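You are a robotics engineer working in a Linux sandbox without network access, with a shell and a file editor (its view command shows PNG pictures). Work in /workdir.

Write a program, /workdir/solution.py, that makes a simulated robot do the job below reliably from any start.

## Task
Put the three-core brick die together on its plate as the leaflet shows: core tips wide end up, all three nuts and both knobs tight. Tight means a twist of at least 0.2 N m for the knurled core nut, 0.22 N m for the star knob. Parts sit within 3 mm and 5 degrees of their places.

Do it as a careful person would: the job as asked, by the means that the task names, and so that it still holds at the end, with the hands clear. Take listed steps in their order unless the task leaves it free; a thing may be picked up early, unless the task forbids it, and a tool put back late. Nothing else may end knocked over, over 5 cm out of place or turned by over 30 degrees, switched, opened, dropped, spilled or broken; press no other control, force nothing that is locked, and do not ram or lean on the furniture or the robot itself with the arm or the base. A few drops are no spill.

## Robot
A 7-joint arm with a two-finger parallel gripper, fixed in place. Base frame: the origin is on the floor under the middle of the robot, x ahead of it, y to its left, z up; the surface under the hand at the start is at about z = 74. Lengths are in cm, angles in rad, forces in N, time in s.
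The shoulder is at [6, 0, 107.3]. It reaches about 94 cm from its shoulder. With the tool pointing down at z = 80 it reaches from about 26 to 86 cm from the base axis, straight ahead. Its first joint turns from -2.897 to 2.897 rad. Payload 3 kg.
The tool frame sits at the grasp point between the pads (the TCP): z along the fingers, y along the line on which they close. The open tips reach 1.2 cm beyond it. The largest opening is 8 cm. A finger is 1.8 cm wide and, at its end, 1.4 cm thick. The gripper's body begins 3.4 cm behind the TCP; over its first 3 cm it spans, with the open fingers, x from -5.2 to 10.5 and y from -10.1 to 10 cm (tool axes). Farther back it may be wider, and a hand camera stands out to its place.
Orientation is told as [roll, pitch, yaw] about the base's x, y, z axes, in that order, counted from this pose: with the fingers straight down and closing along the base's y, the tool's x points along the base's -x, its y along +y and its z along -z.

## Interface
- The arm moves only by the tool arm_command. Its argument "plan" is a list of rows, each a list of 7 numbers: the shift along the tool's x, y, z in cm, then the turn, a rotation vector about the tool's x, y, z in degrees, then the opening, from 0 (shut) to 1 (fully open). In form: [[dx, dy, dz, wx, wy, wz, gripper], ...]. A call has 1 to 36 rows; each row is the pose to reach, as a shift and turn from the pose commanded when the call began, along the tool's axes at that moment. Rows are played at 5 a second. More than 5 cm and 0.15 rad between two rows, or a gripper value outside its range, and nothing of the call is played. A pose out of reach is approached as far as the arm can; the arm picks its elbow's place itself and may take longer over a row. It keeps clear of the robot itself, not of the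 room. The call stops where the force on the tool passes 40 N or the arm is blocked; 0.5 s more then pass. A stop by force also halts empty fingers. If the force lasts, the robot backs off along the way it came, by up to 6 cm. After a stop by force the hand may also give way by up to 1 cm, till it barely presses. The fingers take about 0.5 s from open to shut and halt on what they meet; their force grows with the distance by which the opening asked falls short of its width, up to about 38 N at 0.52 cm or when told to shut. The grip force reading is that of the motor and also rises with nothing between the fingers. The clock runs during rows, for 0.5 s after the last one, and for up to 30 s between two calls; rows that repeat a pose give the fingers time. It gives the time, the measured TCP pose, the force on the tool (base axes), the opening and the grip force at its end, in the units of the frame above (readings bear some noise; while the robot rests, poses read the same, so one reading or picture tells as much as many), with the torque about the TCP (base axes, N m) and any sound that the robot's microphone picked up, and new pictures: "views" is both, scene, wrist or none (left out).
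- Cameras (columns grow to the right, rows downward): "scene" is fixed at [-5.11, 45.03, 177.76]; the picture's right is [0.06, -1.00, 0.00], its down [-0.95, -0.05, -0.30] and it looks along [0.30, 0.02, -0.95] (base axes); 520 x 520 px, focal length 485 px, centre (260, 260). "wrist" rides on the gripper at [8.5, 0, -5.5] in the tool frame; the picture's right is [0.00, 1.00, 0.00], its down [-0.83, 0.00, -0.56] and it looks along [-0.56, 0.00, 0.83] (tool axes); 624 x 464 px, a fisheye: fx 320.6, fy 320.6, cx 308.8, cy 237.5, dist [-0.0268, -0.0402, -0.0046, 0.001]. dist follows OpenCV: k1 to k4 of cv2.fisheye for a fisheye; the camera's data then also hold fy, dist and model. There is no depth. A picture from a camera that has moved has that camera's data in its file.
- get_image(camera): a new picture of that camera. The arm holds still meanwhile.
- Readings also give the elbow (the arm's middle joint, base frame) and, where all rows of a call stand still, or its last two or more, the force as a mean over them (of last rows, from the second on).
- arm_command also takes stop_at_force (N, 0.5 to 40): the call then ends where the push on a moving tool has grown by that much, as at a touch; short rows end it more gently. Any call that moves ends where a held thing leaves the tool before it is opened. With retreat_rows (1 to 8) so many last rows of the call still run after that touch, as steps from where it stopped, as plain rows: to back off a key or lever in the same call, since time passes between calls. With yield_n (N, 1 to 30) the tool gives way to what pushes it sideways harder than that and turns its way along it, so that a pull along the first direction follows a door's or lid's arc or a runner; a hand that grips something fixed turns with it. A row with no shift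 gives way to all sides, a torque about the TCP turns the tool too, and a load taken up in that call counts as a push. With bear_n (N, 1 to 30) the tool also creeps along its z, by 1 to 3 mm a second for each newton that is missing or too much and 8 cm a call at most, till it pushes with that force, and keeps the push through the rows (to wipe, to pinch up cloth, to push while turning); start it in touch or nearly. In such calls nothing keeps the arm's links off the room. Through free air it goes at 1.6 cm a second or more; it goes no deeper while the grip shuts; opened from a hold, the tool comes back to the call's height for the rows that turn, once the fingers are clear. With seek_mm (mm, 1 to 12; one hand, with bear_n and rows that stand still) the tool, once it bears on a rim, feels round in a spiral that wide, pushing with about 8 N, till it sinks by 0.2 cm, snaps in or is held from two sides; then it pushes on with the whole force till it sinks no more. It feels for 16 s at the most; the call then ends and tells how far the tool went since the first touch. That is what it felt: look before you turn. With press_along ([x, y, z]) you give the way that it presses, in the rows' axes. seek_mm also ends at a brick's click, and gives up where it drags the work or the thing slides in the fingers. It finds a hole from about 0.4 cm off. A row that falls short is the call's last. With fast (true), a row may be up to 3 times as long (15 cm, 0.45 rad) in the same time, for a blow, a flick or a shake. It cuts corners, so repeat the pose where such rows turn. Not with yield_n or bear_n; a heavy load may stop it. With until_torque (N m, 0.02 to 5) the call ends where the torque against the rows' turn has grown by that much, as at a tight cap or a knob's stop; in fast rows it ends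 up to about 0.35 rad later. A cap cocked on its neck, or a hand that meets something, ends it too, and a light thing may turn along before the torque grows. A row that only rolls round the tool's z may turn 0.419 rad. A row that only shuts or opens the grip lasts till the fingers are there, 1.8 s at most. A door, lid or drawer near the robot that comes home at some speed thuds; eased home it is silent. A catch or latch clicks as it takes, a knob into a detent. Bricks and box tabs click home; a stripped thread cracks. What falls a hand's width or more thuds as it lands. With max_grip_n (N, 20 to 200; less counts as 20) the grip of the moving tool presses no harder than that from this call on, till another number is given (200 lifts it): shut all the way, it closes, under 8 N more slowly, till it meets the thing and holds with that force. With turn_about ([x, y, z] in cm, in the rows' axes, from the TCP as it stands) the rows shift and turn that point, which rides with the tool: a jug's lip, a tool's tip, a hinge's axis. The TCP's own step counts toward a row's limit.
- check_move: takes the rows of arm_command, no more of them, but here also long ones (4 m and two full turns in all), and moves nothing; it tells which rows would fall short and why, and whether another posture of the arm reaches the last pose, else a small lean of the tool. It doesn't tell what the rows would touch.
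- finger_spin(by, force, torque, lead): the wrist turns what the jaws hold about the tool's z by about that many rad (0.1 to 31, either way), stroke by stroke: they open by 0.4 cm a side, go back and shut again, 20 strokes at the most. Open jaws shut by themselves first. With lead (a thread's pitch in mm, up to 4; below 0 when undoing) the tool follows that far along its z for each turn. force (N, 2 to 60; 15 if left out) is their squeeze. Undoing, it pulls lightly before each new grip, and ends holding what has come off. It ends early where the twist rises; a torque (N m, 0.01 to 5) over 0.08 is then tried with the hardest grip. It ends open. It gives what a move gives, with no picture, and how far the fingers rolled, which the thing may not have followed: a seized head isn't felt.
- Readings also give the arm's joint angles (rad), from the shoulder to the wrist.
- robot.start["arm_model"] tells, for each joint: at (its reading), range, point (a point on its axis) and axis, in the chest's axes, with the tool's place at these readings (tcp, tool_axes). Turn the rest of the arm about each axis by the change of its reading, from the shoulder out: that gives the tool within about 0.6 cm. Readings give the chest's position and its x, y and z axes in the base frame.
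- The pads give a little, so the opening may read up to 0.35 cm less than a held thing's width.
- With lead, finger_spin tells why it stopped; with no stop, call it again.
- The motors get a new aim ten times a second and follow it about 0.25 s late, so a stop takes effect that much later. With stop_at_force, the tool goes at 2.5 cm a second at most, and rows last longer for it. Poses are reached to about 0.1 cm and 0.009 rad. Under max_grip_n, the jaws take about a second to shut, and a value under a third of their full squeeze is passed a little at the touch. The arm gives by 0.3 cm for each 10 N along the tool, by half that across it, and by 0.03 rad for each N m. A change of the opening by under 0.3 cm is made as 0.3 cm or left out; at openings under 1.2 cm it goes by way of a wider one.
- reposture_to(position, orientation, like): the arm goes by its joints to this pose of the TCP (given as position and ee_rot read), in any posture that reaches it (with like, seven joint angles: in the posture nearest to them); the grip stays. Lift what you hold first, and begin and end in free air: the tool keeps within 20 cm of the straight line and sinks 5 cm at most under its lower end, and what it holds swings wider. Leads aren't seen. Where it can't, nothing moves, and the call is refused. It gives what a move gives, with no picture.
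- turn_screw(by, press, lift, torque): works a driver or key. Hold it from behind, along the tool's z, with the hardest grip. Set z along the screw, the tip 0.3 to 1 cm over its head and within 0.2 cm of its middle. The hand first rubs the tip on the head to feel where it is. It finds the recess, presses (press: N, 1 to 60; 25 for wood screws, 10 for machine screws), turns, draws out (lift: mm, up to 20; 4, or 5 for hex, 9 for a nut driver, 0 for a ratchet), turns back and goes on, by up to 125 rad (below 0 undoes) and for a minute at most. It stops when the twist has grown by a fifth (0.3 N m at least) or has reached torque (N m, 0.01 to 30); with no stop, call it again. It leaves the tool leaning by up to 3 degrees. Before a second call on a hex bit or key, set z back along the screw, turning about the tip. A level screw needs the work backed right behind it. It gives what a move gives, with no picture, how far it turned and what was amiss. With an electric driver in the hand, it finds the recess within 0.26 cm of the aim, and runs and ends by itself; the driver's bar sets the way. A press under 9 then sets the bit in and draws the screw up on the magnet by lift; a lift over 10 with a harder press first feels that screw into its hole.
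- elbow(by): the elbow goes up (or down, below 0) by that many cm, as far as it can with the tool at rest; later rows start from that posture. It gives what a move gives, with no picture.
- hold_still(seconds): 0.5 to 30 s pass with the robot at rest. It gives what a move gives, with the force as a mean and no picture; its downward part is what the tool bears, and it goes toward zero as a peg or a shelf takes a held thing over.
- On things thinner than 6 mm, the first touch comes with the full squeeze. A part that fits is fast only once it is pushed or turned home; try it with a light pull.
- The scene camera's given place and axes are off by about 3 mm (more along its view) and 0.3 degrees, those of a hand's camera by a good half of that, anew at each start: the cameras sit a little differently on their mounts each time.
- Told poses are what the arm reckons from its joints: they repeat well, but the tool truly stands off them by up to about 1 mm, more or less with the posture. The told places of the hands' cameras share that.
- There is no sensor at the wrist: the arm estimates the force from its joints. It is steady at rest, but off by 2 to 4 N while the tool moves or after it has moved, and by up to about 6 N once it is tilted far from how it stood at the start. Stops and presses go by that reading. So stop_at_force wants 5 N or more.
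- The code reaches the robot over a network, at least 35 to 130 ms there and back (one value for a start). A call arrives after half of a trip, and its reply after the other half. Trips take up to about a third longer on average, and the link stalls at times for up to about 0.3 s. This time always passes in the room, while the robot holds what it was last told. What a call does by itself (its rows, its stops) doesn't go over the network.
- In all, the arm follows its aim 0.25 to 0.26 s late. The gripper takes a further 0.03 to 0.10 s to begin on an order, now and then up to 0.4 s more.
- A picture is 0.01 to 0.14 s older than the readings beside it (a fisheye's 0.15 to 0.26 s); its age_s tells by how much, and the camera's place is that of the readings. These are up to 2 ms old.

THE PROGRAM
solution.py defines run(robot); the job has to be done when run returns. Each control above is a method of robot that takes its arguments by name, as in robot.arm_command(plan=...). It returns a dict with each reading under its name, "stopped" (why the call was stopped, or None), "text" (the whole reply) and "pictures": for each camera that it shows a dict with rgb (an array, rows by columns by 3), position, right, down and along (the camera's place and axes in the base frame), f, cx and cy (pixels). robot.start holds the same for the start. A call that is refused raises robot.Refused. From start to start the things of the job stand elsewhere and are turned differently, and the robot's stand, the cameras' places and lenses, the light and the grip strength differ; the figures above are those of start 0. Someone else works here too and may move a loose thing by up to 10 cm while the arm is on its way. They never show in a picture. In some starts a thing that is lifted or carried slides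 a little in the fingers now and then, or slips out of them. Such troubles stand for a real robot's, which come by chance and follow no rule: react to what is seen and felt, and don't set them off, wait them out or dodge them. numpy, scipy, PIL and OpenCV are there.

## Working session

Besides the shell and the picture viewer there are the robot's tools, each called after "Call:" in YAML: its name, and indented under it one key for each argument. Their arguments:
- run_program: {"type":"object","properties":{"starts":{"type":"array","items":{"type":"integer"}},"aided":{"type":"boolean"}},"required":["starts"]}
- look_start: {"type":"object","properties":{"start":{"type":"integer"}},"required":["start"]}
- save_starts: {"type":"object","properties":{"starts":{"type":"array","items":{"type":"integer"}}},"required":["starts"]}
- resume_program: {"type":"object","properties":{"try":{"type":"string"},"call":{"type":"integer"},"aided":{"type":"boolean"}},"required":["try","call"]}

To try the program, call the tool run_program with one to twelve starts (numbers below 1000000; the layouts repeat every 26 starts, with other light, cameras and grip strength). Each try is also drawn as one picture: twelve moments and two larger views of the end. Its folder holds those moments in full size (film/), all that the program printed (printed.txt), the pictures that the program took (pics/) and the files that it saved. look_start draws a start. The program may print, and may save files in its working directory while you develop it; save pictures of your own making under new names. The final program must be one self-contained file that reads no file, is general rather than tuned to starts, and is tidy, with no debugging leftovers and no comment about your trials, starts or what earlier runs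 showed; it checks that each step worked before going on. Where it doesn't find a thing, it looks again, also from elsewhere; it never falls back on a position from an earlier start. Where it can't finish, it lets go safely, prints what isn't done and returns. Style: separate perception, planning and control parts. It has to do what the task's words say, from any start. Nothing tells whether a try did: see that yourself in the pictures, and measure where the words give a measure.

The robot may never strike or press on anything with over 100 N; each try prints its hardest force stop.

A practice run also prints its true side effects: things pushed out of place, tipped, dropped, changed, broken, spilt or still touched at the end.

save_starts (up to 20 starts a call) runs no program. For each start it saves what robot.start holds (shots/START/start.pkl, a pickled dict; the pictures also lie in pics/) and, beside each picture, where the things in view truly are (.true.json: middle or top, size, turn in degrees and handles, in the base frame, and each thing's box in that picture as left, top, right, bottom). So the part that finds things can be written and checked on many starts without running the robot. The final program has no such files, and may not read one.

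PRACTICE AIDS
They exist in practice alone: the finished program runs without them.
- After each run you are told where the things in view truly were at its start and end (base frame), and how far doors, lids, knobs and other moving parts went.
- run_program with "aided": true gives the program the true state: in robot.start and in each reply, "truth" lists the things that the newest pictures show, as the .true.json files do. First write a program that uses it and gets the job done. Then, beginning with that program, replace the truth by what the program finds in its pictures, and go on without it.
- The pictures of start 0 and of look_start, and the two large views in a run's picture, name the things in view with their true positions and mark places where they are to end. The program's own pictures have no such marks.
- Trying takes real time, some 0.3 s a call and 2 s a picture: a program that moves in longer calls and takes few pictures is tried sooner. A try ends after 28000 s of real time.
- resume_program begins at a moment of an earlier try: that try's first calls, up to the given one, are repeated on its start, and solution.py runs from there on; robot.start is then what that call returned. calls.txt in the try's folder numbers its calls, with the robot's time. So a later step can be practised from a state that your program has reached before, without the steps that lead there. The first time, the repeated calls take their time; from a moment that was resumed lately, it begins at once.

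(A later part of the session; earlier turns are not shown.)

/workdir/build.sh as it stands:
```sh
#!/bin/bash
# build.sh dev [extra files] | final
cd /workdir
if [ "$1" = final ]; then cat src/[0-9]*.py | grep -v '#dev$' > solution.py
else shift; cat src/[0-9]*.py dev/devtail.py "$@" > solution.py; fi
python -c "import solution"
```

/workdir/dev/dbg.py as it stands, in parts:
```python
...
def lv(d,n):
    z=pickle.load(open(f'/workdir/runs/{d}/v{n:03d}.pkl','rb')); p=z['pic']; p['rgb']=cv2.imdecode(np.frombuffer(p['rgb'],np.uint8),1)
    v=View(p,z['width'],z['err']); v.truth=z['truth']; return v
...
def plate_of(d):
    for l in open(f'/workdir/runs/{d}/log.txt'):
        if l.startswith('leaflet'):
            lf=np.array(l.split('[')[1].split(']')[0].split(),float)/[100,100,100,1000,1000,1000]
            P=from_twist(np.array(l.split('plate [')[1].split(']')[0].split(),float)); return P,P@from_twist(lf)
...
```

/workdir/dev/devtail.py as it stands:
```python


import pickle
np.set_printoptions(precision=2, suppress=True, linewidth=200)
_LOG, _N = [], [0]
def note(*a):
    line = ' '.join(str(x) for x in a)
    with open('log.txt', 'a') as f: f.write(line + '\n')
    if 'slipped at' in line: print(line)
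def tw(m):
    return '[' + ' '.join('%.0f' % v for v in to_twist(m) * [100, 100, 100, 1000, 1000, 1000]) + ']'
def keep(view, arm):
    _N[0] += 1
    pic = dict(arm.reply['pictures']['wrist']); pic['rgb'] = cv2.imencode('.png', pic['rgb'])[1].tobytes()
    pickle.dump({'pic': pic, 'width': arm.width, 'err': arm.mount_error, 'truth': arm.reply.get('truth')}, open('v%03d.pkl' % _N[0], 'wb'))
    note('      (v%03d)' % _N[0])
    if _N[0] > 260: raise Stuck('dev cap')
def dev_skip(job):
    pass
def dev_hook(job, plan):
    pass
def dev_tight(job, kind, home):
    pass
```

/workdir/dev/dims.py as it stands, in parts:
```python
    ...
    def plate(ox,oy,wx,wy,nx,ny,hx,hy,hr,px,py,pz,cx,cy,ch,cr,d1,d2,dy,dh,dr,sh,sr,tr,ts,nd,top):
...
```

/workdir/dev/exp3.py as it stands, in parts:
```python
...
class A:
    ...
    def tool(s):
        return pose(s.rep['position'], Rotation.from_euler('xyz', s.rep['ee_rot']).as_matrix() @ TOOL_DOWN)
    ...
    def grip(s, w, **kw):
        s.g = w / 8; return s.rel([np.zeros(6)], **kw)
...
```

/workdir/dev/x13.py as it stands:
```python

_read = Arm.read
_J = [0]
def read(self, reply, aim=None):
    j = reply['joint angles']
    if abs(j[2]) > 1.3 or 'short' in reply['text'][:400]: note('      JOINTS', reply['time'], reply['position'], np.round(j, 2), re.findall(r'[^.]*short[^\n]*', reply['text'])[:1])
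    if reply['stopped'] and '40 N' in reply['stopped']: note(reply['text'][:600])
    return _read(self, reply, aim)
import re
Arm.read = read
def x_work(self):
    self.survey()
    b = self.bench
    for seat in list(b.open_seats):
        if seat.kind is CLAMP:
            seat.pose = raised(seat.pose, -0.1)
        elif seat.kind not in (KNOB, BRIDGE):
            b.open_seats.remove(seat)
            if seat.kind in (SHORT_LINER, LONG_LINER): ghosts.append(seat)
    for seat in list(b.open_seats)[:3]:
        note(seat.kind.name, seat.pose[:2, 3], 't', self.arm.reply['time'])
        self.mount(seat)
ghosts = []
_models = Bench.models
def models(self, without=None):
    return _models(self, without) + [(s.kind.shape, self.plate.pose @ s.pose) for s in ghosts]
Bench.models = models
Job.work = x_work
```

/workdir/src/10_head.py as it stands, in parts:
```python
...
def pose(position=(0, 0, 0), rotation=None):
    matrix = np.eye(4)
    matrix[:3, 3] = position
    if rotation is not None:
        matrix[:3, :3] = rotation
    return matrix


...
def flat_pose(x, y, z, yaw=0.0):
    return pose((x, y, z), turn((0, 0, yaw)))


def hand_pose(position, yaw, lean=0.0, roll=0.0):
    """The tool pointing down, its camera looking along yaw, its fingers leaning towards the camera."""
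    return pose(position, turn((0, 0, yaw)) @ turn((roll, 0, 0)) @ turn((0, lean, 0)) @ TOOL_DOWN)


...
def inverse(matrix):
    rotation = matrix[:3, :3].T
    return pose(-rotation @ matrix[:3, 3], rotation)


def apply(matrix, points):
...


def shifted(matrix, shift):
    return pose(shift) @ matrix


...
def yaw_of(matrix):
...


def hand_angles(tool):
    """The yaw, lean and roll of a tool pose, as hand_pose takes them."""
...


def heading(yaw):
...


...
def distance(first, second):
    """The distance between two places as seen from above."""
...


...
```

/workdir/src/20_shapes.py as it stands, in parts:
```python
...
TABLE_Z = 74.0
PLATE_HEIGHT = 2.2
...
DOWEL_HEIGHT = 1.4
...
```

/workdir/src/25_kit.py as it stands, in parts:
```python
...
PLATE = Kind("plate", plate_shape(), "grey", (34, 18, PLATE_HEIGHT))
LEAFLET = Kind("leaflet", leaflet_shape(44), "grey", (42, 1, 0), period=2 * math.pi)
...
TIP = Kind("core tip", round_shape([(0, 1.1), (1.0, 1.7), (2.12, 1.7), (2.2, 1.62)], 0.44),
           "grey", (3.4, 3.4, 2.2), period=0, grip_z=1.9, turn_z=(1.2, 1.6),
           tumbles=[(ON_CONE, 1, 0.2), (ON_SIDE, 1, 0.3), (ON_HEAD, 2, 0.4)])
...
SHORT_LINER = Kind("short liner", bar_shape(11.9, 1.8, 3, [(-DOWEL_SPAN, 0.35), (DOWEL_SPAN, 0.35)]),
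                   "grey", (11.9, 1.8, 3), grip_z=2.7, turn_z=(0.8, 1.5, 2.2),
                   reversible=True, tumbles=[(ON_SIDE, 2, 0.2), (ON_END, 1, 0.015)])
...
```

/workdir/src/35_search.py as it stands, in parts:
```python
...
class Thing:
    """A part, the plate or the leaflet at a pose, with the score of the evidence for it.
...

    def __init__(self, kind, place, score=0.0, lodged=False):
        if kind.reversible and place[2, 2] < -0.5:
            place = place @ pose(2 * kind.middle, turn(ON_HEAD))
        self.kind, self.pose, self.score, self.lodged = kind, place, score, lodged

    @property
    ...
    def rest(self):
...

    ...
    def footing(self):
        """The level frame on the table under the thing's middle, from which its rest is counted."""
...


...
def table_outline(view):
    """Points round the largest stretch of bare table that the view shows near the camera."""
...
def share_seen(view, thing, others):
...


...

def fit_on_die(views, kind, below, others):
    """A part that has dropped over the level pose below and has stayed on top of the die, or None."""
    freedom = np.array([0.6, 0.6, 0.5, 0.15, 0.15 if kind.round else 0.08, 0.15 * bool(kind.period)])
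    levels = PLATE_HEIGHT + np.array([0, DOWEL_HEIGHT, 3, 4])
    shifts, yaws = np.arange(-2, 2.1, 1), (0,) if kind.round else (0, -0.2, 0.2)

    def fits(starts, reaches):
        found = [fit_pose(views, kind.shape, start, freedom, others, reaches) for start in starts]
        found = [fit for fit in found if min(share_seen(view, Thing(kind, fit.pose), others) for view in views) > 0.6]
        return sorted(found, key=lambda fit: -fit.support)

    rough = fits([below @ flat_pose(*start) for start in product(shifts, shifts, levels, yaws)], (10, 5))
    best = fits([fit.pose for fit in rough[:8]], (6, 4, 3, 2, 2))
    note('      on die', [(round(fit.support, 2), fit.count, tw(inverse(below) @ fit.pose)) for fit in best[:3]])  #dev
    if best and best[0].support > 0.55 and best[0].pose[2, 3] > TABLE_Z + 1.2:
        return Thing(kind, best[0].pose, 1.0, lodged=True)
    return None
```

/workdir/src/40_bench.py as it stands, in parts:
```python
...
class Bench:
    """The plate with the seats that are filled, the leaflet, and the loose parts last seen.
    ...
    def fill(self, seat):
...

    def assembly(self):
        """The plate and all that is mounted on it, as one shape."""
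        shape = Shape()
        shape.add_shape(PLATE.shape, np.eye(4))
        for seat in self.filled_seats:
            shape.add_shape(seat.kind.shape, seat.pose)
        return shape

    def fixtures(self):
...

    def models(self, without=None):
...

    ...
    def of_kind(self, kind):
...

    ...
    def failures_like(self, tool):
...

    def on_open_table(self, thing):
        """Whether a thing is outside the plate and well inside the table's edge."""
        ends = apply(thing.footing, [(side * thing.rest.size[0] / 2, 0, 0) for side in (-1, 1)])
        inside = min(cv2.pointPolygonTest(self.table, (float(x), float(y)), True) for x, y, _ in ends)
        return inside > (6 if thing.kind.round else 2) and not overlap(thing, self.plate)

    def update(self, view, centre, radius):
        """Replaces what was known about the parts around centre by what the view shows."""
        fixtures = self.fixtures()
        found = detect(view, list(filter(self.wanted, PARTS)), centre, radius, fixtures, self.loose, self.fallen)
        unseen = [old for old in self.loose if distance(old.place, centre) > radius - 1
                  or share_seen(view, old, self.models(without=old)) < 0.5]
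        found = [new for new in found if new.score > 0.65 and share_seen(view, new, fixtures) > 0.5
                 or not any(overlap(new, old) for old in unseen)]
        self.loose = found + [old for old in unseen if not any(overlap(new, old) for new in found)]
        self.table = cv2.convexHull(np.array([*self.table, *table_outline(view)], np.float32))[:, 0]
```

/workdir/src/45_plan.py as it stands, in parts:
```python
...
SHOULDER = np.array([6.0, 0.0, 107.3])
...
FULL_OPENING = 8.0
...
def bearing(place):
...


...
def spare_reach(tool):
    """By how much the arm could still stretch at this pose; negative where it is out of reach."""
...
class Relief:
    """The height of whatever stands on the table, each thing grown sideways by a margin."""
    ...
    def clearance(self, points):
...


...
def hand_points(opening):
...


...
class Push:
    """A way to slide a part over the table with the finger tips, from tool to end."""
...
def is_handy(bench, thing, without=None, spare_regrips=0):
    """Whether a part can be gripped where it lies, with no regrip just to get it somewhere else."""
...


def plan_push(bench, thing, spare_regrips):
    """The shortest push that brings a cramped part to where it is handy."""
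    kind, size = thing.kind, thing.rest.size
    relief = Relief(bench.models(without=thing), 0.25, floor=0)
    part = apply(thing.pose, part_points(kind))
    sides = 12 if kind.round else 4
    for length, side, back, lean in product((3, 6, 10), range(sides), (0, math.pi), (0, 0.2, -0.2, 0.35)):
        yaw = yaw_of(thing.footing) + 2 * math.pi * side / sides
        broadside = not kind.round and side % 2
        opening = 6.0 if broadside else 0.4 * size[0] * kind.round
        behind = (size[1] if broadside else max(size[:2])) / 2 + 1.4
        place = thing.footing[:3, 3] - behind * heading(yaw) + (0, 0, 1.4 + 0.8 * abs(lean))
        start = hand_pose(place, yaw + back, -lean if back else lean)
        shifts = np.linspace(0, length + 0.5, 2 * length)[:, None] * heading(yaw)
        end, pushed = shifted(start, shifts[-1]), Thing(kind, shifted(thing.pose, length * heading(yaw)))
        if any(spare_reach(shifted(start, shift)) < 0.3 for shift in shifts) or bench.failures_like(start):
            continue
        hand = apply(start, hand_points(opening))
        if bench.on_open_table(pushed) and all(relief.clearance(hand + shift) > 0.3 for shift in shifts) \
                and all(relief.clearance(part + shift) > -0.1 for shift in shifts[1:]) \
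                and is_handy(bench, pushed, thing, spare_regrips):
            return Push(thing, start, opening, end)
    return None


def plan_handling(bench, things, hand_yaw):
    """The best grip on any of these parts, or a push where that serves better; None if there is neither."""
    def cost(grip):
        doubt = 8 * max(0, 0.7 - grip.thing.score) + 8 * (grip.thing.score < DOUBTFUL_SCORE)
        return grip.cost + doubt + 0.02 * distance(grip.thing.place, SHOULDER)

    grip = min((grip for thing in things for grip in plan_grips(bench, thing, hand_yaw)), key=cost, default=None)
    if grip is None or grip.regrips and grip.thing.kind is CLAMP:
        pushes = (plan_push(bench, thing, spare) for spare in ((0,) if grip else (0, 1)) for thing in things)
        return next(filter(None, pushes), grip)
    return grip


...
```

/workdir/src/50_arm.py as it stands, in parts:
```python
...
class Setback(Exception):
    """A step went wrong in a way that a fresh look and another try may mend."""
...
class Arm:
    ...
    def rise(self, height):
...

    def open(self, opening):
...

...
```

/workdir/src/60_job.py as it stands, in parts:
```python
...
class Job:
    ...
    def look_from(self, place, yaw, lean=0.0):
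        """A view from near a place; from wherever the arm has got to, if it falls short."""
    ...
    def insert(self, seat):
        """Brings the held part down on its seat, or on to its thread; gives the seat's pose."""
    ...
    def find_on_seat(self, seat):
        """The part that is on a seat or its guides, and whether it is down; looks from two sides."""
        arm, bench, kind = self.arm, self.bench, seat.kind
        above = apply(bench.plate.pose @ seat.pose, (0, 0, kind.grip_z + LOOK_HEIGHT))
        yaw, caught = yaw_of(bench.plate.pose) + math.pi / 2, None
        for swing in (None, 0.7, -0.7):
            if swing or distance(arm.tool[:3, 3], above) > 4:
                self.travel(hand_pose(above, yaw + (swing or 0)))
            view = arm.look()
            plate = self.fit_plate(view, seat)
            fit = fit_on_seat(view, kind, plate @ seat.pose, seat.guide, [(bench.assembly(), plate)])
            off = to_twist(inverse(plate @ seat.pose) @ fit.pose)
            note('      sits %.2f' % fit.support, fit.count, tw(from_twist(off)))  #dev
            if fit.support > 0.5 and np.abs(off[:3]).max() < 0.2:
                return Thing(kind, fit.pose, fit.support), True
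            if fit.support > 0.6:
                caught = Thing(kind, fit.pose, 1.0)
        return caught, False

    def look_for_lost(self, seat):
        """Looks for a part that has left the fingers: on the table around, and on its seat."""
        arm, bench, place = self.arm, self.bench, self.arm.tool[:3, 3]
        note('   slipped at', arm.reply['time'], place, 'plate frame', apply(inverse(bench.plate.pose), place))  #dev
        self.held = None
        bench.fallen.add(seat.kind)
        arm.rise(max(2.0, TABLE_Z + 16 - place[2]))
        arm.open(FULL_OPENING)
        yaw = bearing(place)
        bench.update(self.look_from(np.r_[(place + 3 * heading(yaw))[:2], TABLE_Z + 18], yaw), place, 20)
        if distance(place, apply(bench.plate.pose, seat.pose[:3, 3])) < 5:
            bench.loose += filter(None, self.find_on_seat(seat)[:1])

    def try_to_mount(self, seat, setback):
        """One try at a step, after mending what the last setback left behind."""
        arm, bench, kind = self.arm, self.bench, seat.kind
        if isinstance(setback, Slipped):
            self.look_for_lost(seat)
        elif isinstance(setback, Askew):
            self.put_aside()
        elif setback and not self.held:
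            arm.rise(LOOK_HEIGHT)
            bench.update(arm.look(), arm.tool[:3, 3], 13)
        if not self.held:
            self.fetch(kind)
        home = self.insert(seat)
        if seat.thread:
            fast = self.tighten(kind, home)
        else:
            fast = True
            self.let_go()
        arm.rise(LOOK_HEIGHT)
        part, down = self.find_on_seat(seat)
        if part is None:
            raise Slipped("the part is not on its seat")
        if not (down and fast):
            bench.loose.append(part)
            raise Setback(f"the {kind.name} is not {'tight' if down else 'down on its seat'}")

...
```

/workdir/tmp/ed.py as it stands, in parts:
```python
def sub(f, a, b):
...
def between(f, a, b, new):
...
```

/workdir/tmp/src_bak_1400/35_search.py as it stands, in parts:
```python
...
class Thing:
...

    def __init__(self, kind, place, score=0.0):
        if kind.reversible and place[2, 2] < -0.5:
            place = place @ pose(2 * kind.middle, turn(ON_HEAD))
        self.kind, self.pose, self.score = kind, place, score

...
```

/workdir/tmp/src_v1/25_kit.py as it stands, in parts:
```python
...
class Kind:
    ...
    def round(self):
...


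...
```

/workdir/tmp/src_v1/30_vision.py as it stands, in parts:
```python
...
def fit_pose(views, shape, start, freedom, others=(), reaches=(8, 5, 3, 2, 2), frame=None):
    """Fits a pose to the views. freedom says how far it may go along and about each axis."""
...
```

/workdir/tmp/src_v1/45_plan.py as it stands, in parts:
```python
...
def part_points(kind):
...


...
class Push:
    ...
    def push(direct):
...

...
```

```bash
cd /workdir && for d in runs/01[2-9]* runs/02[0-3]*; do echo "$d: $(grep -c 'slipped at' $d/log.txt) slips; $(grep -c SLID $d/log.txt) slid; $(grep -c '^[a-z].* t [0-9]' $d/log.txt) steps; $(grep -c 'X ' $d/log.txt) X"; done; grep -h 'slipped at' runs/01[5-9]*/log.txt runs/02[0-3]*/log.txt
```

```text
runs/012_start1: 1 slips; 0 slid; 18 steps; 0 X
runs/012_start2: 0 slips; 0 slid; 20 steps; 0 X
runs/012_start4: 1 slips; 0 slid; 17 steps; 0 X
runs/012_start5: 0 slips; 0 slid; 20 steps; 0 X
runs/013_start0: 5 slips; 0 slid; 7 steps; 5 X
runs/013_start3: 0 slips; 0 slid; 1 steps; 0 X
runs/013_start6: 6 slips; 0 slid; 7 steps; 6 X
runs/013_start7: 6 slips; 0 slid; 7 steps; 6 X
runs/014_start10: 7 slips; 3 slid; 7 steps; 7 X
runs/014_start12: 6 slips; 0 slid; 6 steps; 6 X
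runs/014_start13: 5 slips; 0 slid; 7 steps; 5 X
runs/014_start14: 6 slips; 3 slid; 7 steps; 6 X
runs/015_start27: 1 slips; 13 slid; 9 steps; 0 X
runs/015_start28: 0 slips; 2 slid; 9 steps; 0 X
runs/015_start30: 0 slips; 4 slid; 20 steps; 0 X
runs/015_start42: 0 slips; 3 slid; 8 steps; 0 X
runs/016_start28: 0 slips; 0 slid; 0 steps; 0 X
runs/017_start27: 3 slips; 1 slid; 9 steps; 0 X
runs/017_start34: 0 slips; 0 slid; 8 steps; 0 X
runs/017_start35: 0 slips; 0 slid; 8 steps; 0 X
runs/017_start42: 0 slips; 2 slid; 20 steps; 3 X
runs/018_start1: 4 slips; 2 slid; 20 steps; 0 X
runs/018_start27: 0 slips; 2 slid; 20 steps; 0 X
runs/018_start35: 0 slips; 2 slid; 20 steps; 0 X
runs/018_start4: 1 slips; 4 slid; 20 steps; 0 X
runs/019_start1: 2 slips; 3 slid; 20 steps; 0 X
runs/019_start19: 0 slips; 4 slid; 20 steps; 0 X
runs/019_start4: 1 slips; 1 slid; 4 steps; 0 X
runs/019_start8: 0 slips; 1 slid; 17 steps; 0 X
runs/020_start8:  slips;  slid;  steps;  X
runs/021_start8: 0 slips; 0 slid; 0 steps; 0 X
runs/022_start11: 0 slips; 0 slid; 2 steps; 0 X
runs/022_start12: 0 slips; 0 slid; 2 steps; 0 X
runs/022_start19: 0 slips; 1 slid; 2 steps; 0 X
runs/022_start8: 0 slips; 0 slid; 2 steps; 0 X
runs/023_start11: 0 slips; 0 slid; 3 steps; 0 X
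runs/023_start12: 0 slips; 1 slid; 3 steps; 0 X
runs/023_start24: 0 slips; 0 slid; 3 steps; 0 X
runs/023_start8: 0 slips; 0 slid; 3 steps; 0 X
   slipped at 107.8 [30.58 23.16 79.37] plate frame [ 15.27 -20.65   5.37]
   slipped at 72.6 [25.27 42.65 84.98] plate frame [ -2.29 -10.64  10.98]
   slipped at 376.8 [46.54 32.93 78.97] plate frame [19.61 -2.44  4.97]
   slipped at 400.4 [53.42 25.37 78.89] plate frame [29.82 -2.91  4.89]
   slipped at 138.3 [56.32 27.89 79.59] plate frame [30.03  0.86  5.59]
   slipped at 542.9 [60.78 16.77 79.01] plate frame [41.05 -3.85  5.01]
   slipped at 756.2 [47.04 55.18 78.95] plate frame [ 4.17 13.59  4.95]
   slipped at 1085.8 [33.99 64.73 83.64] plate frame [-11.81  11.12   9.64]
   slipped at 207.3 [44.59 28.05 82.33] plate frame [16.65 -7.29  8.33]
   slipped at 140.1 [53.67 30.42 79.61] plate frame [26.37  0.77  5.61]
   slipped at 266.8 [61.74 35.98 79.37] plate frame [28.14 10.41  5.37]
   slipped at 185.3 [43.79 41.65 84.09] plate frame [ 6.42  1.71 10.09]grep: runs/020_start8/log.txt: No such file or directory
grep: runs/020_start8/log.txt: No such file or directory
grep: runs/020_start8/log.txt: No such file or directory
grep: runs/020_start8/log.txt: No such file or directory
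```

```bash
cd /workdir && cp -r src tmp/src_bak_1550 && cat > tmp/e1.py <<'E'
exec(open('/workdir/tmp/ed.py').read())
between('35_search.py','def fit_on_die','\n\n\n@@@',None) if False else None
s=open('/workdir/src/35_search.py').read()
i=s.index('def fit_on_die')
s=s[:i]+'''def fit_on_die(view, kind, below, others):
    """A part that has dropped over the level pose below and has stayed on top of the die, or None."""
    freedom = np.array([0.6, 0.6, 0.5, 0.15, 0.15 if kind.round else 0.08, 0.15 * bool(kind.period)])
    levels = PLATE_HEIGHT + np.array([0, DOWEL_HEIGHT, 3, 4])
    shifts, yaws = np.arange(-2, 2.1, 1), (0,) if kind.round else (0, -0.2, 0.2)

    def fits(starts, reaches):
        found = [fit_pose([view], kind.shape, start, freedom, others, reaches) for start in starts]
        found = [fit for fit in found if share_seen(view, Thing(kind, fit.pose), others) > 0.6]
        return sorted(found, key=lambda fit: -fit.support)

    rough = fits([below @ flat_pose(*start) for start in product(shifts, shifts, levels, yaws)], (10, 5))
    best = fits([fit.pose for fit in rough[:8]], (6, 4, 3, 2, 2))
    note('      on die', [(round(fit.support, 2), fit.count, tw(inverse(below) @ fit.pose)) for fit in best[:3]])  #dev
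    if best and best[0].support > 0.62 and best[0].pose[2, 3] > TABLE_Z + 1.5:
        return Thing(kind, best[0].pose, 1.0, lodged=True)
    return None


'''
open('/workdir/src/35_search.py','w').write(s)
sub('40_bench.py','''        unseen = [old for old in self.loose if distance(old.place, centre) > radius - 1
''','''        unseen = [old for old in self.loose if old.lodged or distance(old.place, centre) > radius - 1
''')
sub('40_bench.py','''    def on_open_table(self''','''    def over_plate(self, place, margin=0.0):
        return (np.abs(apply(inverse(self.plate.pose), place)) < np.divide(PLATE.size, 2) + margin)[:2].all()

    def on_open_table(self''')
sub('45_plan.py','''        return grip.cost + doubt + 0.02 * distance(grip.thing.place, SHOULDER)
''','''        in_the_way = grip.thing.score > 0.65 and bench.over_plate(grip.thing.place)
        return grip.cost + doubt - 20 * in_the_way + 0.02 * distance(grip.thing.place, SHOULDER)
''')
sub('60_job.py','''                caught = Thing(kind, fit.pose, 1.0)
''','''                caught = Thing(kind, fit.pose, 1.0, lodged=True)
''')
sub('60_job.py','''                return Thing(kind, fit.pose, fit.support), True
''','''                return Thing(kind, fit.pose, 1.0, lodged=True), True
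''')
E
cat tmp/ed.py; sed -i '2d' tmp/e1.py; python tmp/e1.py; sed -n 1,100p src/10_head.py
```

```text
def sub(f, a, b):
    f = '/workdir/src/' + f
    s = open(f).read(); assert s.count(a) == 1, (f, a, s.count(a)); open(f, 'w').write(s.replace(a, b))
def between(f, a, b, new):
    f = '/workdir/src/' + f
    s = open(f).read(); assert s.count(a) == 1, (a, s.count(a)); i = s.index(a); j = s.index(b, i + 1) if b else len(s)
    open(f, 'w').write(s[:i] + new + s[j:])
"""Assembles the three-core brick die in the order of its leaflet.

Perception fits edge models of the plate and the parts to the pictures, planning
chooses parts, grips and paths, and control moves the arm and checks each step.
Lengths are in cm, angles in rad, forces in N; a pose is a 4 x 4 matrix.
"""
import math
from contextlib import suppress
from dataclasses import dataclass
from functools import lru_cache
from itertools import product

import cv2
import numpy as np
from scipy.spatial.transform import Rotation

# =============================================================================
# Poses
# =============================================================================

TOOL_DOWN = np.diag([-1.0, 1.0, -1.0])


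def pose(position=(0, 0, 0), rotation=None):
    matrix = np.eye(4)
    matrix[:3, 3] = position
    if rotation is not None:
        matrix[:3, :3] = rotation
    return matrix


def turn(vector):
    return Rotation.from_rotvec(vector).as_matrix()


def flat_pose(x, y, z, yaw=0.0):
    return pose((x, y, z), turn((0, 0, yaw)))


def hand_pose(position, yaw, lean=0.0, roll=0.0):
    """The tool pointing down, its camera looking along yaw, its fingers leaning towards the camera."""
    return pose(position, turn((0, 0, yaw)) @ turn((roll, 0, 0)) @ turn((0, lean, 0)) @ TOOL_DOWN)


def from_twist(twist):
    return pose(twist[:3], turn(twist[3:]))


def to_twist(matrix):
    return np.r_[matrix[:3, 3], Rotation.from_matrix(matrix[:3, :3]).as_rotvec()]


def inverse(matrix):
    rotation = matrix[:3, :3].T
    return pose(-rotation @ matrix[:3, 3], rotation)


def apply(matrix, points):
    return np.asarray(points, float) @ matrix[:3, :3].T + matrix[:3, 3]


def shifted(matrix, shift):
    return pose(shift) @ matrix


def raised(matrix, height):
    return shifted(matrix, (0, 0, height))


def azimuth(vector):
    return math.atan2(vector[1], vector[0])


def yaw_of(matrix):
    return azimuth(matrix[:3, 0])


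def hand_angles(tool):
    """The yaw, lean and roll of a tool pose, as hand_pose takes them."""
    yaw, roll, lean = Rotation.from_matrix(tool[:3, :3] @ TOOL_DOWN).as_euler("ZXY")
    return np.array([yaw, lean, roll])


def heading(yaw):
    return np.array([math.cos(yaw), math.sin(yaw), 0.0])


def wrap(angle, period=2 * math.pi):
    return (angle + period / 2) % period - period / 2


def distance(first, second):
    """The distance between two places as seen from above."""
    return math.hypot(first[0] - second[0], first[1] - second[1])


def unit(vectors):
    return vectors / (np.linalg.norm(vectors, axis=-1, keepdims=True) + 1e-12)
```

```bash
cd /workdir && cat > tmp/e2.py <<'E'
exec(open('/workdir/tmp/ed.py').read())
between('60_job.py','    def look_for_lost','    def try_to_mount','''    def look_for_lost(self, seat):
        """Looks for a part that has left the fingers: on the table around, on its seat, and on the die."""
        arm, bench, place = self.arm, self.bench, self.arm.tool[:3, 3]
        note('   slipped at', arm.reply['time'], place, 'plate frame', apply(inverse(bench.plate.pose), place))  #dev
        carried, self.held, part = arm.tool @ self.in_hand, None, None
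        bench.fallen.add(seat.kind)
        arm.rise(max(2.0, TABLE_Z + 16 - place[2]))
        arm.open(FULL_OPENING)
        yaw = bearing(place)
        view = self.look_from(np.r_[(place + 3 * heading(yaw))[:2], TABLE_Z + 18], yaw)
        bench.update(view, place, 20)
        if distance(place, apply(bench.plate.pose, seat.pose[:3, 3])) < 5:
            part, _ = self.find_on_seat(seat)
        if part is None and bench.over_plate(place, 2):
            below = flat_pose(*carried[:2, 3], TABLE_Z, yaw_of(carried))
            part = fit_on_die(view, seat.kind, below, bench.fixtures())
        if part and not bench.is_mounted(part):
            bench.loose.append(part)

''')
sub('40_bench.py','''    def over_plate(self''','''    def is_mounted(self, thing):
        return any(np.linalg.norm(thing.place - apply(self.plate.pose @ seat.pose, seat.kind.middle)) < 0.8
                   for seat in self.filled_seats if seat.kind is thing.kind)

    def over_plate(self''')
between('45_plan.py','def plan_push','def plan_handling','''def plan_push(bench, thing, spare_regrips):
    """The shortest push that brings a cramped part to where it is handy."""
    kind, size = thing.kind, thing.rest.size
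    for_hand, for_part = (Relief(bench.models(without=thing), margin, floor=0) for margin in (0.25, 0))
    part = apply(thing.pose, part_points(kind))
    sides = 12 if kind.round else 4
    for length, side, quarters, lean in product((3, 6, 10, 14), range(sides), (0, 2, 1, 3), (0, 0.2, -0.2, 0.35)):
        yaw = yaw_of(thing.footing) + 2 * math.pi * side / sides
        broadside, sideways = not kind.round and side % 2, quarters % 2
        if sideways and (broadside or kind.round):
            continue
        opening = 6.0 if broadside else 0.4 * size[0] * kind.round
        behind = (size[1] if broadside else max(size[:2])) / 2 + 1.4 + 0.5 * sideways
        place = thing.footing[:3, 3] - behind * heading(yaw) + (0, 0, 1.4 + 0.8 * abs(lean))
        start = hand_pose(place, yaw + quarters * math.pi / 2, -lean if quarters == 2 else lean)
        shifts = np.linspace(0, length + 0.5, 2 * length)[:, None] * heading(yaw)
        end, pushed = shifted(start, shifts[-1]), Thing(kind, shifted(thing.pose, length * heading(yaw)))
        if any(spare_reach(shifted(start, shift)) < 0.3 for shift in shifts) or bench.failures_like(start):
            continue
        hand = apply(start, hand_points(opening))
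        if bench.on_open_table(pushed) and all(for_hand.clearance(hand + shift) > 0.3 for shift in shifts) \\
                and all(for_part.clearance(part + shift) > -0.1 for shift in shifts[1:]) \\
                and is_handy(bench, pushed, thing, spare_regrips):
            return Push(thing, start, opening, end)
    return None


''')
E
python tmp/e2.py && ./build.sh dev && cat > dev/t_die2.py <<'E'
import sys; sys.path.insert(0,'/workdir/dev')
from dbg import *
for d,n,kind,p,nf,yaw in [('024_start13',45,TIP,(12.32,-.9),5,0),('024_start2',74,SHORT_LINER,(-14.84,8.78),11,.3),('024_start2',99,SHORT_LINER,(-17.26,-2.66),13,1.2)]:
    P,L=plate_of(d); b=Bench(Thing(PLATE,P),Thing(LEAFLET,L))
    for s in list(b.open_seats)[:nf]: b.fill(s)
    b.fallen.add(kind)
    for k in range(6,12): b.table=cv2.convexHull(np.array([*b.table,*table_outline(lv(d,k))],np.float32))[:,0]
    v=lv(d,n); b.update(v,apply(P,(*p,0)),20)
    th=fit_on_die(v,kind,P@flat_pose(p[0]+0.7,p[1]-0.6,0,yaw),b.fixtures())
    if th: b.loose.append(th)
    for t in b.of_kind(kind):
        t0=time.time(); pl=plan_handling(b,[t],0)
        print(d,apply(inverse(P),t.place).round(1),round(float(t.score),2),type(pl).__name__,pl and (hand_angles(inverse(P)@pl.tool),getattr(pl,'regrips',None),apply(inverse(P),pl.tool[:3,3]),hasattr(pl,'end') and apply(inverse(P),pl.end[:3,3])),'%.1fs'%(time.time()-t0))
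E
python dev/t_die2.py; grep -n "def layout" -A25 dev/t_clamp.py | head -70
```

```text
      on die [(0.77, 92, '[-94 99 245 213 17 0]'), (0.75, 92, '[-86 75 263 128 -12 1]'), (0.74, 92, '[-106 104 239 227 67 0]')]
024_start13 [24.3  8.7  1.1] 0.77 Grip (array([0.707, 0.   , 0.   ]), 0, array([24.255,  8.722,  1.901]), False) 0.1s
024_start13 [12.2 -0.9  3.7] 0.68 Grip (array([0.656, 0.   , 0.   ]), np.int64(1), array([12.146, -0.996,  4.489]), False) 0.1s
024_start13 [12.1 -0.7  3.5] 1.0 Grip (array([0.657, 0.   , 0.   ]), np.int64(1), array([12.109, -0.916,  4.31 ]), False) 0.1s
      on die [(0.92, 138, '[-45 78 213 8 9 -255]'), (0.47, 139, '[-112 93 219 6 9 -256]'), (0.45, 134, '[110 34 219 5 10 -255]')]
024_start2 [-15.2   9.8   2.6] 0.76 Grip (array([-3.102, -0.   , -0.   ]), np.int64(1), array([-17.667,   9.183,   3.729]), False) 0.1s
024_start2 [-14.8   8.8   3.6] 1.0 Grip (array([-3.096, -0.   , -0.45 ]), np.int64(1), array([-17.271,   8.664,   4.856]), False) 0.1s
      on die [(0.47, 148, '[-181 117 279 110 -26 311]'), (0.43, 155, '[-158 91 576 77 189 321]'), (0.42, 147, '[-180 77 641 54 2 306]')]
024_start2 [-18.9  -2.5   0.9] 0.53 Push (array([ 3.08,  0.2 , -0.  ]), None, array([-18.408,   5.322,   1.586]), array([-18.81 ,  -1.165,   1.586])) 0.3s
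3:def layout(s):
4-    f=f'/workdir/tmp/plate{s}.pkl'
5-    if not os.path.exists(f):
6-        z=pickle.load(open(f'/workdir/shots/{s}/start.pkl','rb')); sc=View(z['pictures']['scene'])
7-        p=detect(sc,[PLATE],sc.on_level(sc.centre,TABLE_Z),35)[0]
8-        behind=p.pose[:3,1]@heading(bearing(p.place))>0
9-        pickle.dump(p.footing@flat_pose(0,0,0,0 if behind else math.pi),open(f,'wb'))
10-    P=pickle.load(open(f,'rb')); T={}
11-    for f in glob.glob(f'/workdir/shots/{s}/pics/*.true.json'):
12-        for t in json.load(open(f))['things']: T[t['name'],tuple(t['centre'])]=t
13-    K={k.name:k for k in PARTS}
14-    th=[Thing(K[NM.get(t['name'],t['name'])],flat_pose(*t['centre'][:2],74,math.radians(t['yaw'])),1.0) for t in T.values() if NM.get(t['name'],t['name']) in K]
15-    b=Bench(Thing(PLATE,P),Thing(LEAFLET,P@flat_pose(0,21,0))); b.table=cv2.convexHull(np.array(apply(P,[(x,y,0) for x in(-50,50) for y in(-32,25)])[:,:2],np.float32))[:,0]
16-    return b,th
17-def chain(b,kind,yaw=0):
18-    out=''
19-    for step in range(6):
20-        g=plan_handling(b,b.of_kind(kind),yaw)
21-        if g is None: return out+' NONE',False
22-        th=g.thing; yaw=hand_angles(g.tool)[0]
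23-        if isinstance(g,Push):
24-            d=g.end[:3,3]-g.tool[:3,3]; th.pose=shifted(th.pose,d-0.5*unit(d)); out+=' PUSH%.0f(l%.2f r%.0f)'%(np.linalg.norm(d),hand_angles(g.tool)[1],distance(g.tool[:3,3],SHOULDER)); continue
25-        b.loose.remove(th); out+=' G%d(r%.0f)'%(g.regrips,distance(g.tool[:3,3],SHOULDER))
26-        if not g.regrips: return out,True
27-        r=plan_putting_down(b,kind,settle_in_jaws(kind,inverse(g.tool)@th.pose),g.tool)
28-        if r is None: return out+' NOSPOT',False
```

```bash
cd /workdir && cat > tmp/e3.py <<'E'
exec(open('/workdir/tmp/ed.py').read())
sub('60_job.py','''        if part and not bench.is_mounted(part):
            bench.loose.append(part)
''','''        if part and not bench.is_mounted(part):
            bench.lodge(part)
''')
sub('60_job.py','''            bench.loose.append(part)
            raise Setback(f"the {kind.name} is not {''','''            bench.lodge(part)
            raise Setback(f"the {kind.name} is not {''')
sub('60_job.py','''                caught = Thing(kind, fit.pose, 1.0, lodged=True)
''','''                caught = Thing(kind, fit.pose, 1.0)
''')
sub('60_job.py','''                return Thing(kind, fit.pose, 1.0, lodged=True), True
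''','''                return Thing(kind, fit.pose, 1.0), True
''')
sub('35_search.py','''        return Thing(kind, best[0].pose, 1.0, lodged=True)
''','''        return Thing(kind, best[0].pose, 1.0)
''')
sub('35_search.py','''    def __init__(self, kind, place, score=0.0, lodged=False):''','''    def __init__(self, kind, place, score=0.0):''')
sub('35_search.py','''kind, place, score, lodged
''','''kind, place, score, False
''')
sub('40_bench.py','''    def assembly(self):''','''    def lodge(self, part):
        """Takes note of a loose part on the die, in place of whatever else was made of it."""
        part.lodged = True
        self.loose = [part] + [thing for thing in self.loose
                               if thing.kind is not part.kind or distance(thing.place, part.place) > 2]

    def assembly(self):''')
sub('40_bench.py','''        fixtures = self.fixtures()
        found = detect''','''        fixtures = self.fixtures() + [thing.model for thing in self.loose if thing.lodged]
        found = detect''')
E
python tmp/e3.py && sed -i 's/if th: b.loose.append(th)/if th: b.lodge(th); b.update(v,apply(P,(*p,0)),20)/' dev/t_die2.py && python dev/t_die2.py && sed -n 28,70p dev/t_clamp.py
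```

```text
      on die [(0.77, 92, '[-94 99 245 213 17 0]'), (0.75, 92, '[-86 75 263 128 -12 1]'), (0.74, 92, '[-106 104 239 227 67 0]')]
024_start13 [24.3  8.7  1.1] 0.87 Grip (array([0.707, 0.   , 0.   ]), 0, array([24.254,  8.72 ,  1.903]), False) 0.1s
024_start13 [12.1 -0.7  3.5] 1.0 Grip (array([0.657, 0.   , 0.   ]), np.int64(1), array([12.109, -0.916,  4.31 ]), False) 0.1s
      on die [(0.92, 138, '[-45 78 213 8 9 -255]'), (0.47, 139, '[-112 93 219 6 9 -256]'), (0.45, 134, '[110 34 219 5 10 -255]')]
024_start2 [-14.8   8.8   3.6] 1.0 Grip (array([-3.096, -0.   , -0.   ]), 0, array([-17.271,   8.664,   4.856]), False) 0.2s
      on die [(0.47, 148, '[-181 117 279 110 -26 311]'), (0.43, 155, '[-158 91 576 77 189 321]'), (0.42, 147, '[-180 77 641 54 2 306]')]
024_start2 [-18.9  -2.5   0.9] 0.53 Push (array([ 3.08,  0.2 , -0.  ]), None, array([-18.408,   5.322,   1.586]), array([-18.81 ,  -1.165,   1.586])) 0.3s
        if r is None: return out+' NOSPOT',False
        b.loose.append(r[1])
    return out+' LOOP',False
if __name__=='__main__':
  rng=np.random.default_rng(0)
  for s in map(int,sys.argv[2:]):
    for rep in range(int(sys.argv[1])):
        try: b,th=layout(s)
        except IndexError: print(s,'no plate'); break
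        b.loose=[t for t in th if t.kind in (CLAMP,KNOB)]
        for seat in list(b.open_seats):
            if seat.kind not in (CLAMP,KNOB): b.fill(seat)
        if not b.of_kind(CLAMP): break
        if rep:
            c=min(b.of_kind(CLAMP),key=lambda t:distance(t.place,SHOULDER)); p0=c.pose
            for _ in range(200):
                c.pose=shifted(p0,rng.uniform(2,10)*heading(rng.uniform(0,6.3)))@flat_pose(0,0,0,rng.normal(0,0.15))
                if Relief(b.models(without=c),0.5).clearance(apply(c.pose,part_points(CLAMP)))>-0.05 and distance(c.place,SHOULDER)<30 and b.on_open_table(c): break
        t=time.time(); out=f'{s} '+str([round(distance(c.place,SHOULDER),1) for c in b.of_kind(CLAMP)])
        while b.of_kind(CLAMP):
            o,ok=chain(b,CLAMP); out+=' |'+o
            if not ok: break
            b.fill(b.open_seats[0])
        print(out,'%.0fs'%(time.time()-t),flush=True)
```

```bash
cd /workdir && (timeout 400 python dev/t_clamp.py 3 8 9 11 12 24 2>&1 | tail -20); ./build.sh dev dev/x13.py
```

```text
8 [25.7, 30.7] | PUSH14(l0.35 r30) G0(r30) | PUSH4(l0.00 r33) PUSH4(l0.20 r28) G0(r29) 4s
8 [25.4, 30.7] | PUSH10(l0.35 r28) G0(r29) | PUSH4(l0.00 r33) PUSH4(l0.20 r28) G0(r29) 3s
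8 [26.8, 30.7] | PUSH10(l0.20 r29) G0(r30) | PUSH4(l0.00 r33) PUSH4(l0.20 r28) G0(r29) 4s
9 [29.4, 35.9] | G0(r29) | G0(r36) 0s
9 [25.4, 35.9] | G0(r36) | PUSH7(l-0.35 r23) G0(r31) 1s
9 [28.7, 35.9] | G0(r29) | G0(r36) 0s
11 no plate
12 [28.0, 33.0] | PUSH6(l-0.20 r30) G0(r29) | PUSH3(l0.20 r35) G0(r30) 2s
12 [25.1, 33.0] | PUSH3(l0.20 r35) G0(r30) | PUSH7(l0.35 r23) G0(r30) 2s
12 [23.0, 33.0] | PUSH3(l0.20 r35) G0(r30) | G1(r24) G0(r32) 2s
24 [28.3, 41.1] | G0(r41) | PUSH4(l0.00 r32) G0(r29) 0s
24 [28.3, 41.1] | G0(r41) | PUSH3(l0.00 r32) G0(r29) 0s
24 [26.9, 41.1] | G0(r41) | PUSH4(l-0.35 r25) G0(r30) 0s
```

```bash
cd /workdir && cat > tmp/e4.py <<'E'
exec(open('/workdir/tmp/ed.py').read())
sub('45_plan.py','''        pushes = (plan_push(bench, thing, spare) for spare in ((0,) if grip else (0, 1)) for thing in things)
        return next(filter(None, pushes), grip)
    return grip
''','''        for spare_regrips in (0,) if grip else (0, 1):
            pushes = list(filter(None, (plan_push(bench, thing, spare_regrips) for thing in things)))
            if pushes:
                return min(pushes, key=lambda push: distance(push.tool[:3, 3], push.end[:3, 3]))
    return grip
''')
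E
python tmp/e4.py; (timeout 400 python dev/t_clamp.py 2 8 12 2>&1 | tail -20); ./build.sh dev dev/x13.py
```

```text
8 [25.7, 30.7] | PUSH14(l0.35 r30) G0(r30) | PUSH4(l0.00 r33) PUSH4(l0.20 r28) G0(r29) 5s
8 [25.4, 30.7] | PUSH10(l0.35 r28) G0(r29) | PUSH4(l0.00 r33) PUSH4(l0.20 r28) G0(r29) 5s
12 [28.0, 33.0] | PUSH6(l-0.20 r30) G0(r29) | PUSH3(l0.20 r35) G0(r30) 3s
12 [23.6, 33.0] | PUSH3(l0.20 r35) G0(r30) | PUSH4(l0.20 r27) PUSH6(l-0.35 r22) G0(r30) 2s
```

Call:
run_program:
  starts: [8,11,12,9]
  aided: true

```text
start 8: the program ran to its end; ended at 220 s after 84 calls; force stops 0; side effects: none; picture: runs/025_start8/film.png
truly, at the start (base frame, cm): core bridge middle [41.6, 13.8, 77.1], turned -87.0 degrees; core sleeve middle [45.1, -14.9, 74.9], turned 44.0 degrees; core tip middle [57.7, -17.5, 75.1], turned -76.0 degrees; core sleeve middle [66.5, -1.6, 74.9], turned -178.0 degrees; core tip middle [63.2, -17.2, 75.1], turned -85.0 degrees; core sleeve middle [47.7, -21.7, 74.9], turned 35.0 degrees; core tip middle [70.7, -29.2, 75.1], turned 16.0 degrees; short liner middle [71.4, 38.8, 75.5], turned 65.0 degrees; short liner middle [49.2, 31.8, 75.5], turned 62.0 degrees; short liner middle [57.9, 35.2, 75.5], turned -81.0 degrees; short liner middle [64.6, 31.8, 75.5], turned -86.0 degrees; long liner middle [41.3, 38.8, 75.5], turned 78.0 degrees; clamp bar middle [31.7, -1.4, 74.5], turned 88.0 degrees; long liner middle [34.0, 35.0, 75.5], turned 84.0 degrees; clamp bar middle [35.7, 7.6, 74.5], turned -90.0 degrees; knurled core nut middle [39.7, -16.5, 74.6], turned 13.0 degrees
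truly, at the end (base frame, cm): core bridge middle [53.7, 5.0, 78.0], turned -90.0 degrees; core sleeve middle [45.1, -14.9, 74.9], turned 44.0 degrees; core tip middle [57.7, -17.5, 75.1], turned -76.0 degrees; core sleeve middle [66.5, -1.6, 74.9], turned -178.0 degrees; core tip middle [63.2, -17.2, 75.1], turned -85.0 degrees; core sleeve middle [47.7, -21.7, 74.9], turned 35.0 degrees; core tip middle [70.7, -29.2, 75.1], turned 16.0 degrees; short liner middle [71.4, 38.8, 75.5], turned 65.0 degrees; short liner middle [49.2, 31.8, 75.5], turned 62.0 degrees; short liner middle [57.9, 35.2, 75.5], turned -81.0 degrees; short liner middle [64.6, 31.8, 75.5], turned -86.0 degrees; long liner middle [41.3, 38.8, 75.5], turned 78.0 degrees; clamp bar middle [60.6, 5.0, 79.6], turned 90.0 degrees; long liner middle [34.0, 35.0, 75.5], turned 84.0 degrees; clamp bar middle [46.8, 5.1, 79.6], turned -90.0 degrees; knurled core nut middle [39.7, -16.5, 74.6], turned 13.0 degrees
The die is assembled, with its nuts and knobs tight.

start 11: the program ran to its end; ended at 201 s after 80 calls; force stops 0; side effects: none; picture: runs/025_start11/film.png
truly, at the start (base frame, cm): core bridge middle [34.7, -22.6, 77.1], turned -133.0 degrees; core sleeve middle [8.9, -62.0, 74.9], turned 134.0 degrees; core tip middle [21.1, -47.5, 75.1], turned -120.0 degrees; core sleeve middle [14.2, -37.9, 74.9], turned -93.0 degrees; core tip middle [28.7, -57.6, 75.1], turned -142.0 degrees; core sleeve middle [43.9, -53.1, 74.9], turned 147.0 degrees; core tip middle [32.1, -48.0, 75.1], turned -18.0 degrees; short liner middle [61.1, -6.7, 75.5], turned -131.0 degrees; short liner middle [65.3, -12.3, 75.5], turned -139.0 degrees; short liner middle [68.7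, -21.6, 75.5], turned -76.0 degrees; short liner middle [81.6, -20.8, 75.5], turned 106.0 degrees; long liner middle [54.8, 4.1, 75.5], turned -135.0 degrees; clamp bar middle [18.7, -23.5, 74.5], turned -141.0 degrees; long liner middle [53.2, -4.3, 75.5], turned -142.0 degrees; clamp bar middle [33.6, -17.8, 74.5], turned -135.0 degrees; knurled core nut middle [24.0, -41.4, 74.6], turned -89.0 degrees
truly, at the end (base frame, cm): core bridge middle [45.1, -30.8, 78.0], turned -135.0 degrees; core sleeve middle [8.9, -62.0, 74.9], turned 134.0 degrees; core tip middle [21.1, -47.5, 75.1], turned -120.0 degrees; core sleeve middle [14.2, -37.9, 74.9], turned -93.0 degrees; core tip middle [28.7, -57.6, 75.1], turned -142.0 degrees; core sleeve middle [43.9, -53.1, 74.9], turned 147.0 degrees; core tip middle [32.1, -48.0, 75.1], turned -18.0 degrees; short liner middle [61.1, -6.7, 75.5], turned -131.0 degrees; short liner middle [65.3, -12.3, 75.5], turned -139.0 degrees; short liner middle [68.7, -21.6, 75.5], turned -76.0 degrees; short liner middle [81.6, -20.8, 75.5], turned 106.0 degrees; long liner middle [54.8, 4.1, 75.5], turned -135.0 degrees; clamp bar middle [49.9, -35.7, 79.6], turned -135.0 degrees; long liner middle [53.2, -4.3, 75.5], turned -142.0 degrees; clamp bar middle [40.2, -26.0, 79.6], turned -135.0 degrees; knurled core nut middle [24.0, -41.4, 74.6], turned -89.0 degrees
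The die is assembled, with its nuts and knobs tight.

start 12: the program ran to its end; ended at 313 s after 111 calls; force stops 1, the hardest at 40 N; side effects: none; picture: runs/025_start12/film.png
truly, at the start (base frame, cm): core bridge middle [39.7, -16.2, 77.1], turned -134.0 degrees; core sleeve middle [21.6, -35.8, 74.9], turned 98.0 degrees; core tip middle [22.4, -42.2, 75.1], turned 112.0 degrees; core sleeve middle [11.2, -46.4, 74.9], turned -21.0 degrees; core tip middle [35.1, -48.8, 75.1], turned -142.0 degrees; core sleeve middle [35.6, -58.8, 74.9], turned -20.0 degrees; core tip middle [27.4, -66.4, 75.1], turned 28.0 degrees; short liner middle [65.2, 0.8, 75.5], turned -153.0 degrees; short liner middle [78.1, -15.9, 75.5], turned 131.0 degrees; short liner middle [49.4, 8.5, 75.5], turned -116.0 degrees; short liner middle [67.6, -13.8, 75.5], turned -31.0 degrees; long liner middle [54.3, 4.7, 75.5], turned -129.0 degrees; clamp bar middle [28.8, -16.2, 74.5], turned -133.0 degrees; long liner middle [57.6, 1.2, 75.5], turned -134.0 degrees; clamp bar middle [35.4, -15.0, 74.5], turned -135.0 degrees; knurled core nut middle [28.0, -52.6, 74.6], turned 160.0 degrees
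truly, at the end (base frame, cm): core bridge middle [48.5, -27.4, 78.0], turned -135.0 degrees; core sleeve middle [21.6, -35.8, 74.9], turned 98.0 degrees; core tip middle [22.4, -42.2, 75.1], turned 112.0 degrees; core sleeve middle [11.2, -46.4, 74.9], turned -21.0 degrees; core tip middle [35.1, -48.8, 75.1], turned -142.0 degrees; core sleeve middle [35.6, -58.8, 74.9], turned -20.0 degrees; core tip middle [27.4, -66.4, 75.1], turned 28.0 degrees; short liner middle [65.2, 0.8, 75.5], turned -153.0 degrees; short liner middle [78.1, -15.9, 75.5], turned 131.0 degrees; short liner middle [51.2, 11.2, 75.5], turned -110.0 degrees; short liner middle [67.6, -13.8, 75.5], turned -31.0 degrees; long liner middle [54.3, 4.7, 75.5], turned -129.0 degrees; clamp bar middle [53.4, -32.2, 79.6], turned -135.0 degrees; long liner middle [57.6, 1.2, 75.5], turned -134.0 degrees; clamp bar middle [43.7, -22.5, 79.6], turned -135.0 degrees; knurled core nut middle [28.0, -52.6, 74.6], turned 160.0 degrees
The die is assembled, with its nuts and knobs tight.

start 9: the program ran to its end; ended at 158 s after 61 calls; force stops 0; side effects: none; picture: runs/025_start9/film.png
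truly, at the start (base frame, cm): core bridge middle [39.7, -25.2, 77.1], turned -137.0 degrees; core sleeve middle [51.7, -49.6, 74.9], turned 177.0 degrees; core tip middle [23.2, -52.6, 75.1], turned 159.0 degrees; core sleeve middle [13.8, -36.2, 74.9], turned 19.0 degrees; core tip middle [32.3, -48.3, 75.1], turned 25.0 degrees; core sleeve middle [27.4, -73.2, 74.9], turned -95.0 degrees; core tip middle [38.7, -73.3, 75.1], turned -49.0 degrees; short liner middle [81.6, -27.0, 75.5], turned 18.0 degrees; short liner middle [70.9, -7.7, 75.5], turned 65.0 degrees; short liner middle [69.5, -18.8, 75.5], turned -138.0 degrees; short liner middle [75.4, -21.9, 75.5], turned -133.0 degrees; long liner middle [49.9, -5.2, 75.5], turned -124.0 degrees; clamp bar middle [25.1, -22.4, 74.5], turned 46.0 degrees; long liner middle [58.7, -4.3, 75.5], turned -140.0 degrees; clamp bar middle [33.6, -23.0, 74.5], turned -136.0 degrees; knurled core nut middle [11.1, -52.1, 74.6], turned 111.0 degrees
truly, at the end (base frame, cm): core bridge middle [48.6, -34.4, 78.0], turned -135.0 degrees; core sleeve middle [51.7, -49.6, 74.9], turned 177.0 degrees; core tip middle [23.2, -52.6, 75.1], turned 159.0 degrees; core sleeve middle [13.8, -36.2, 74.9], turned 19.0 degrees; core tip middle [32.3, -48.3, 75.1], turned 25.0 degrees; core sleeve middle [27.4, -73.2, 74.9], turned -95.0 degrees; core tip middle [38.7, -73.3, 75.1], turned -49.0 degrees; short liner middle [81.6, -27.0, 75.5], turned 18.0 degrees; short liner middle [70.9, -7.7, 75.5], turned 65.0 degrees; short liner middle [69.5, -18.8, 75.5], turned -138.0 degrees; short liner middle [75.4, -21.9, 75.5], turned -133.0 degrees; long liner middle [49.9, -5.2, 75.5], turned -124.0 degrees; clamp bar middle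 [53.4, -39.3, 79.6], turned 45.0 degrees; long liner middle [58.7, -4.3, 75.5], turned -140.0 degrees; clamp bar middle [43.6, -29.6, 79.6], turned -135.0 degrees; knurled core nut middle [11.1, -52.1, 74.6], turned 111.0 degrees
The die is assembled, with its nuts and knobs tight.
```

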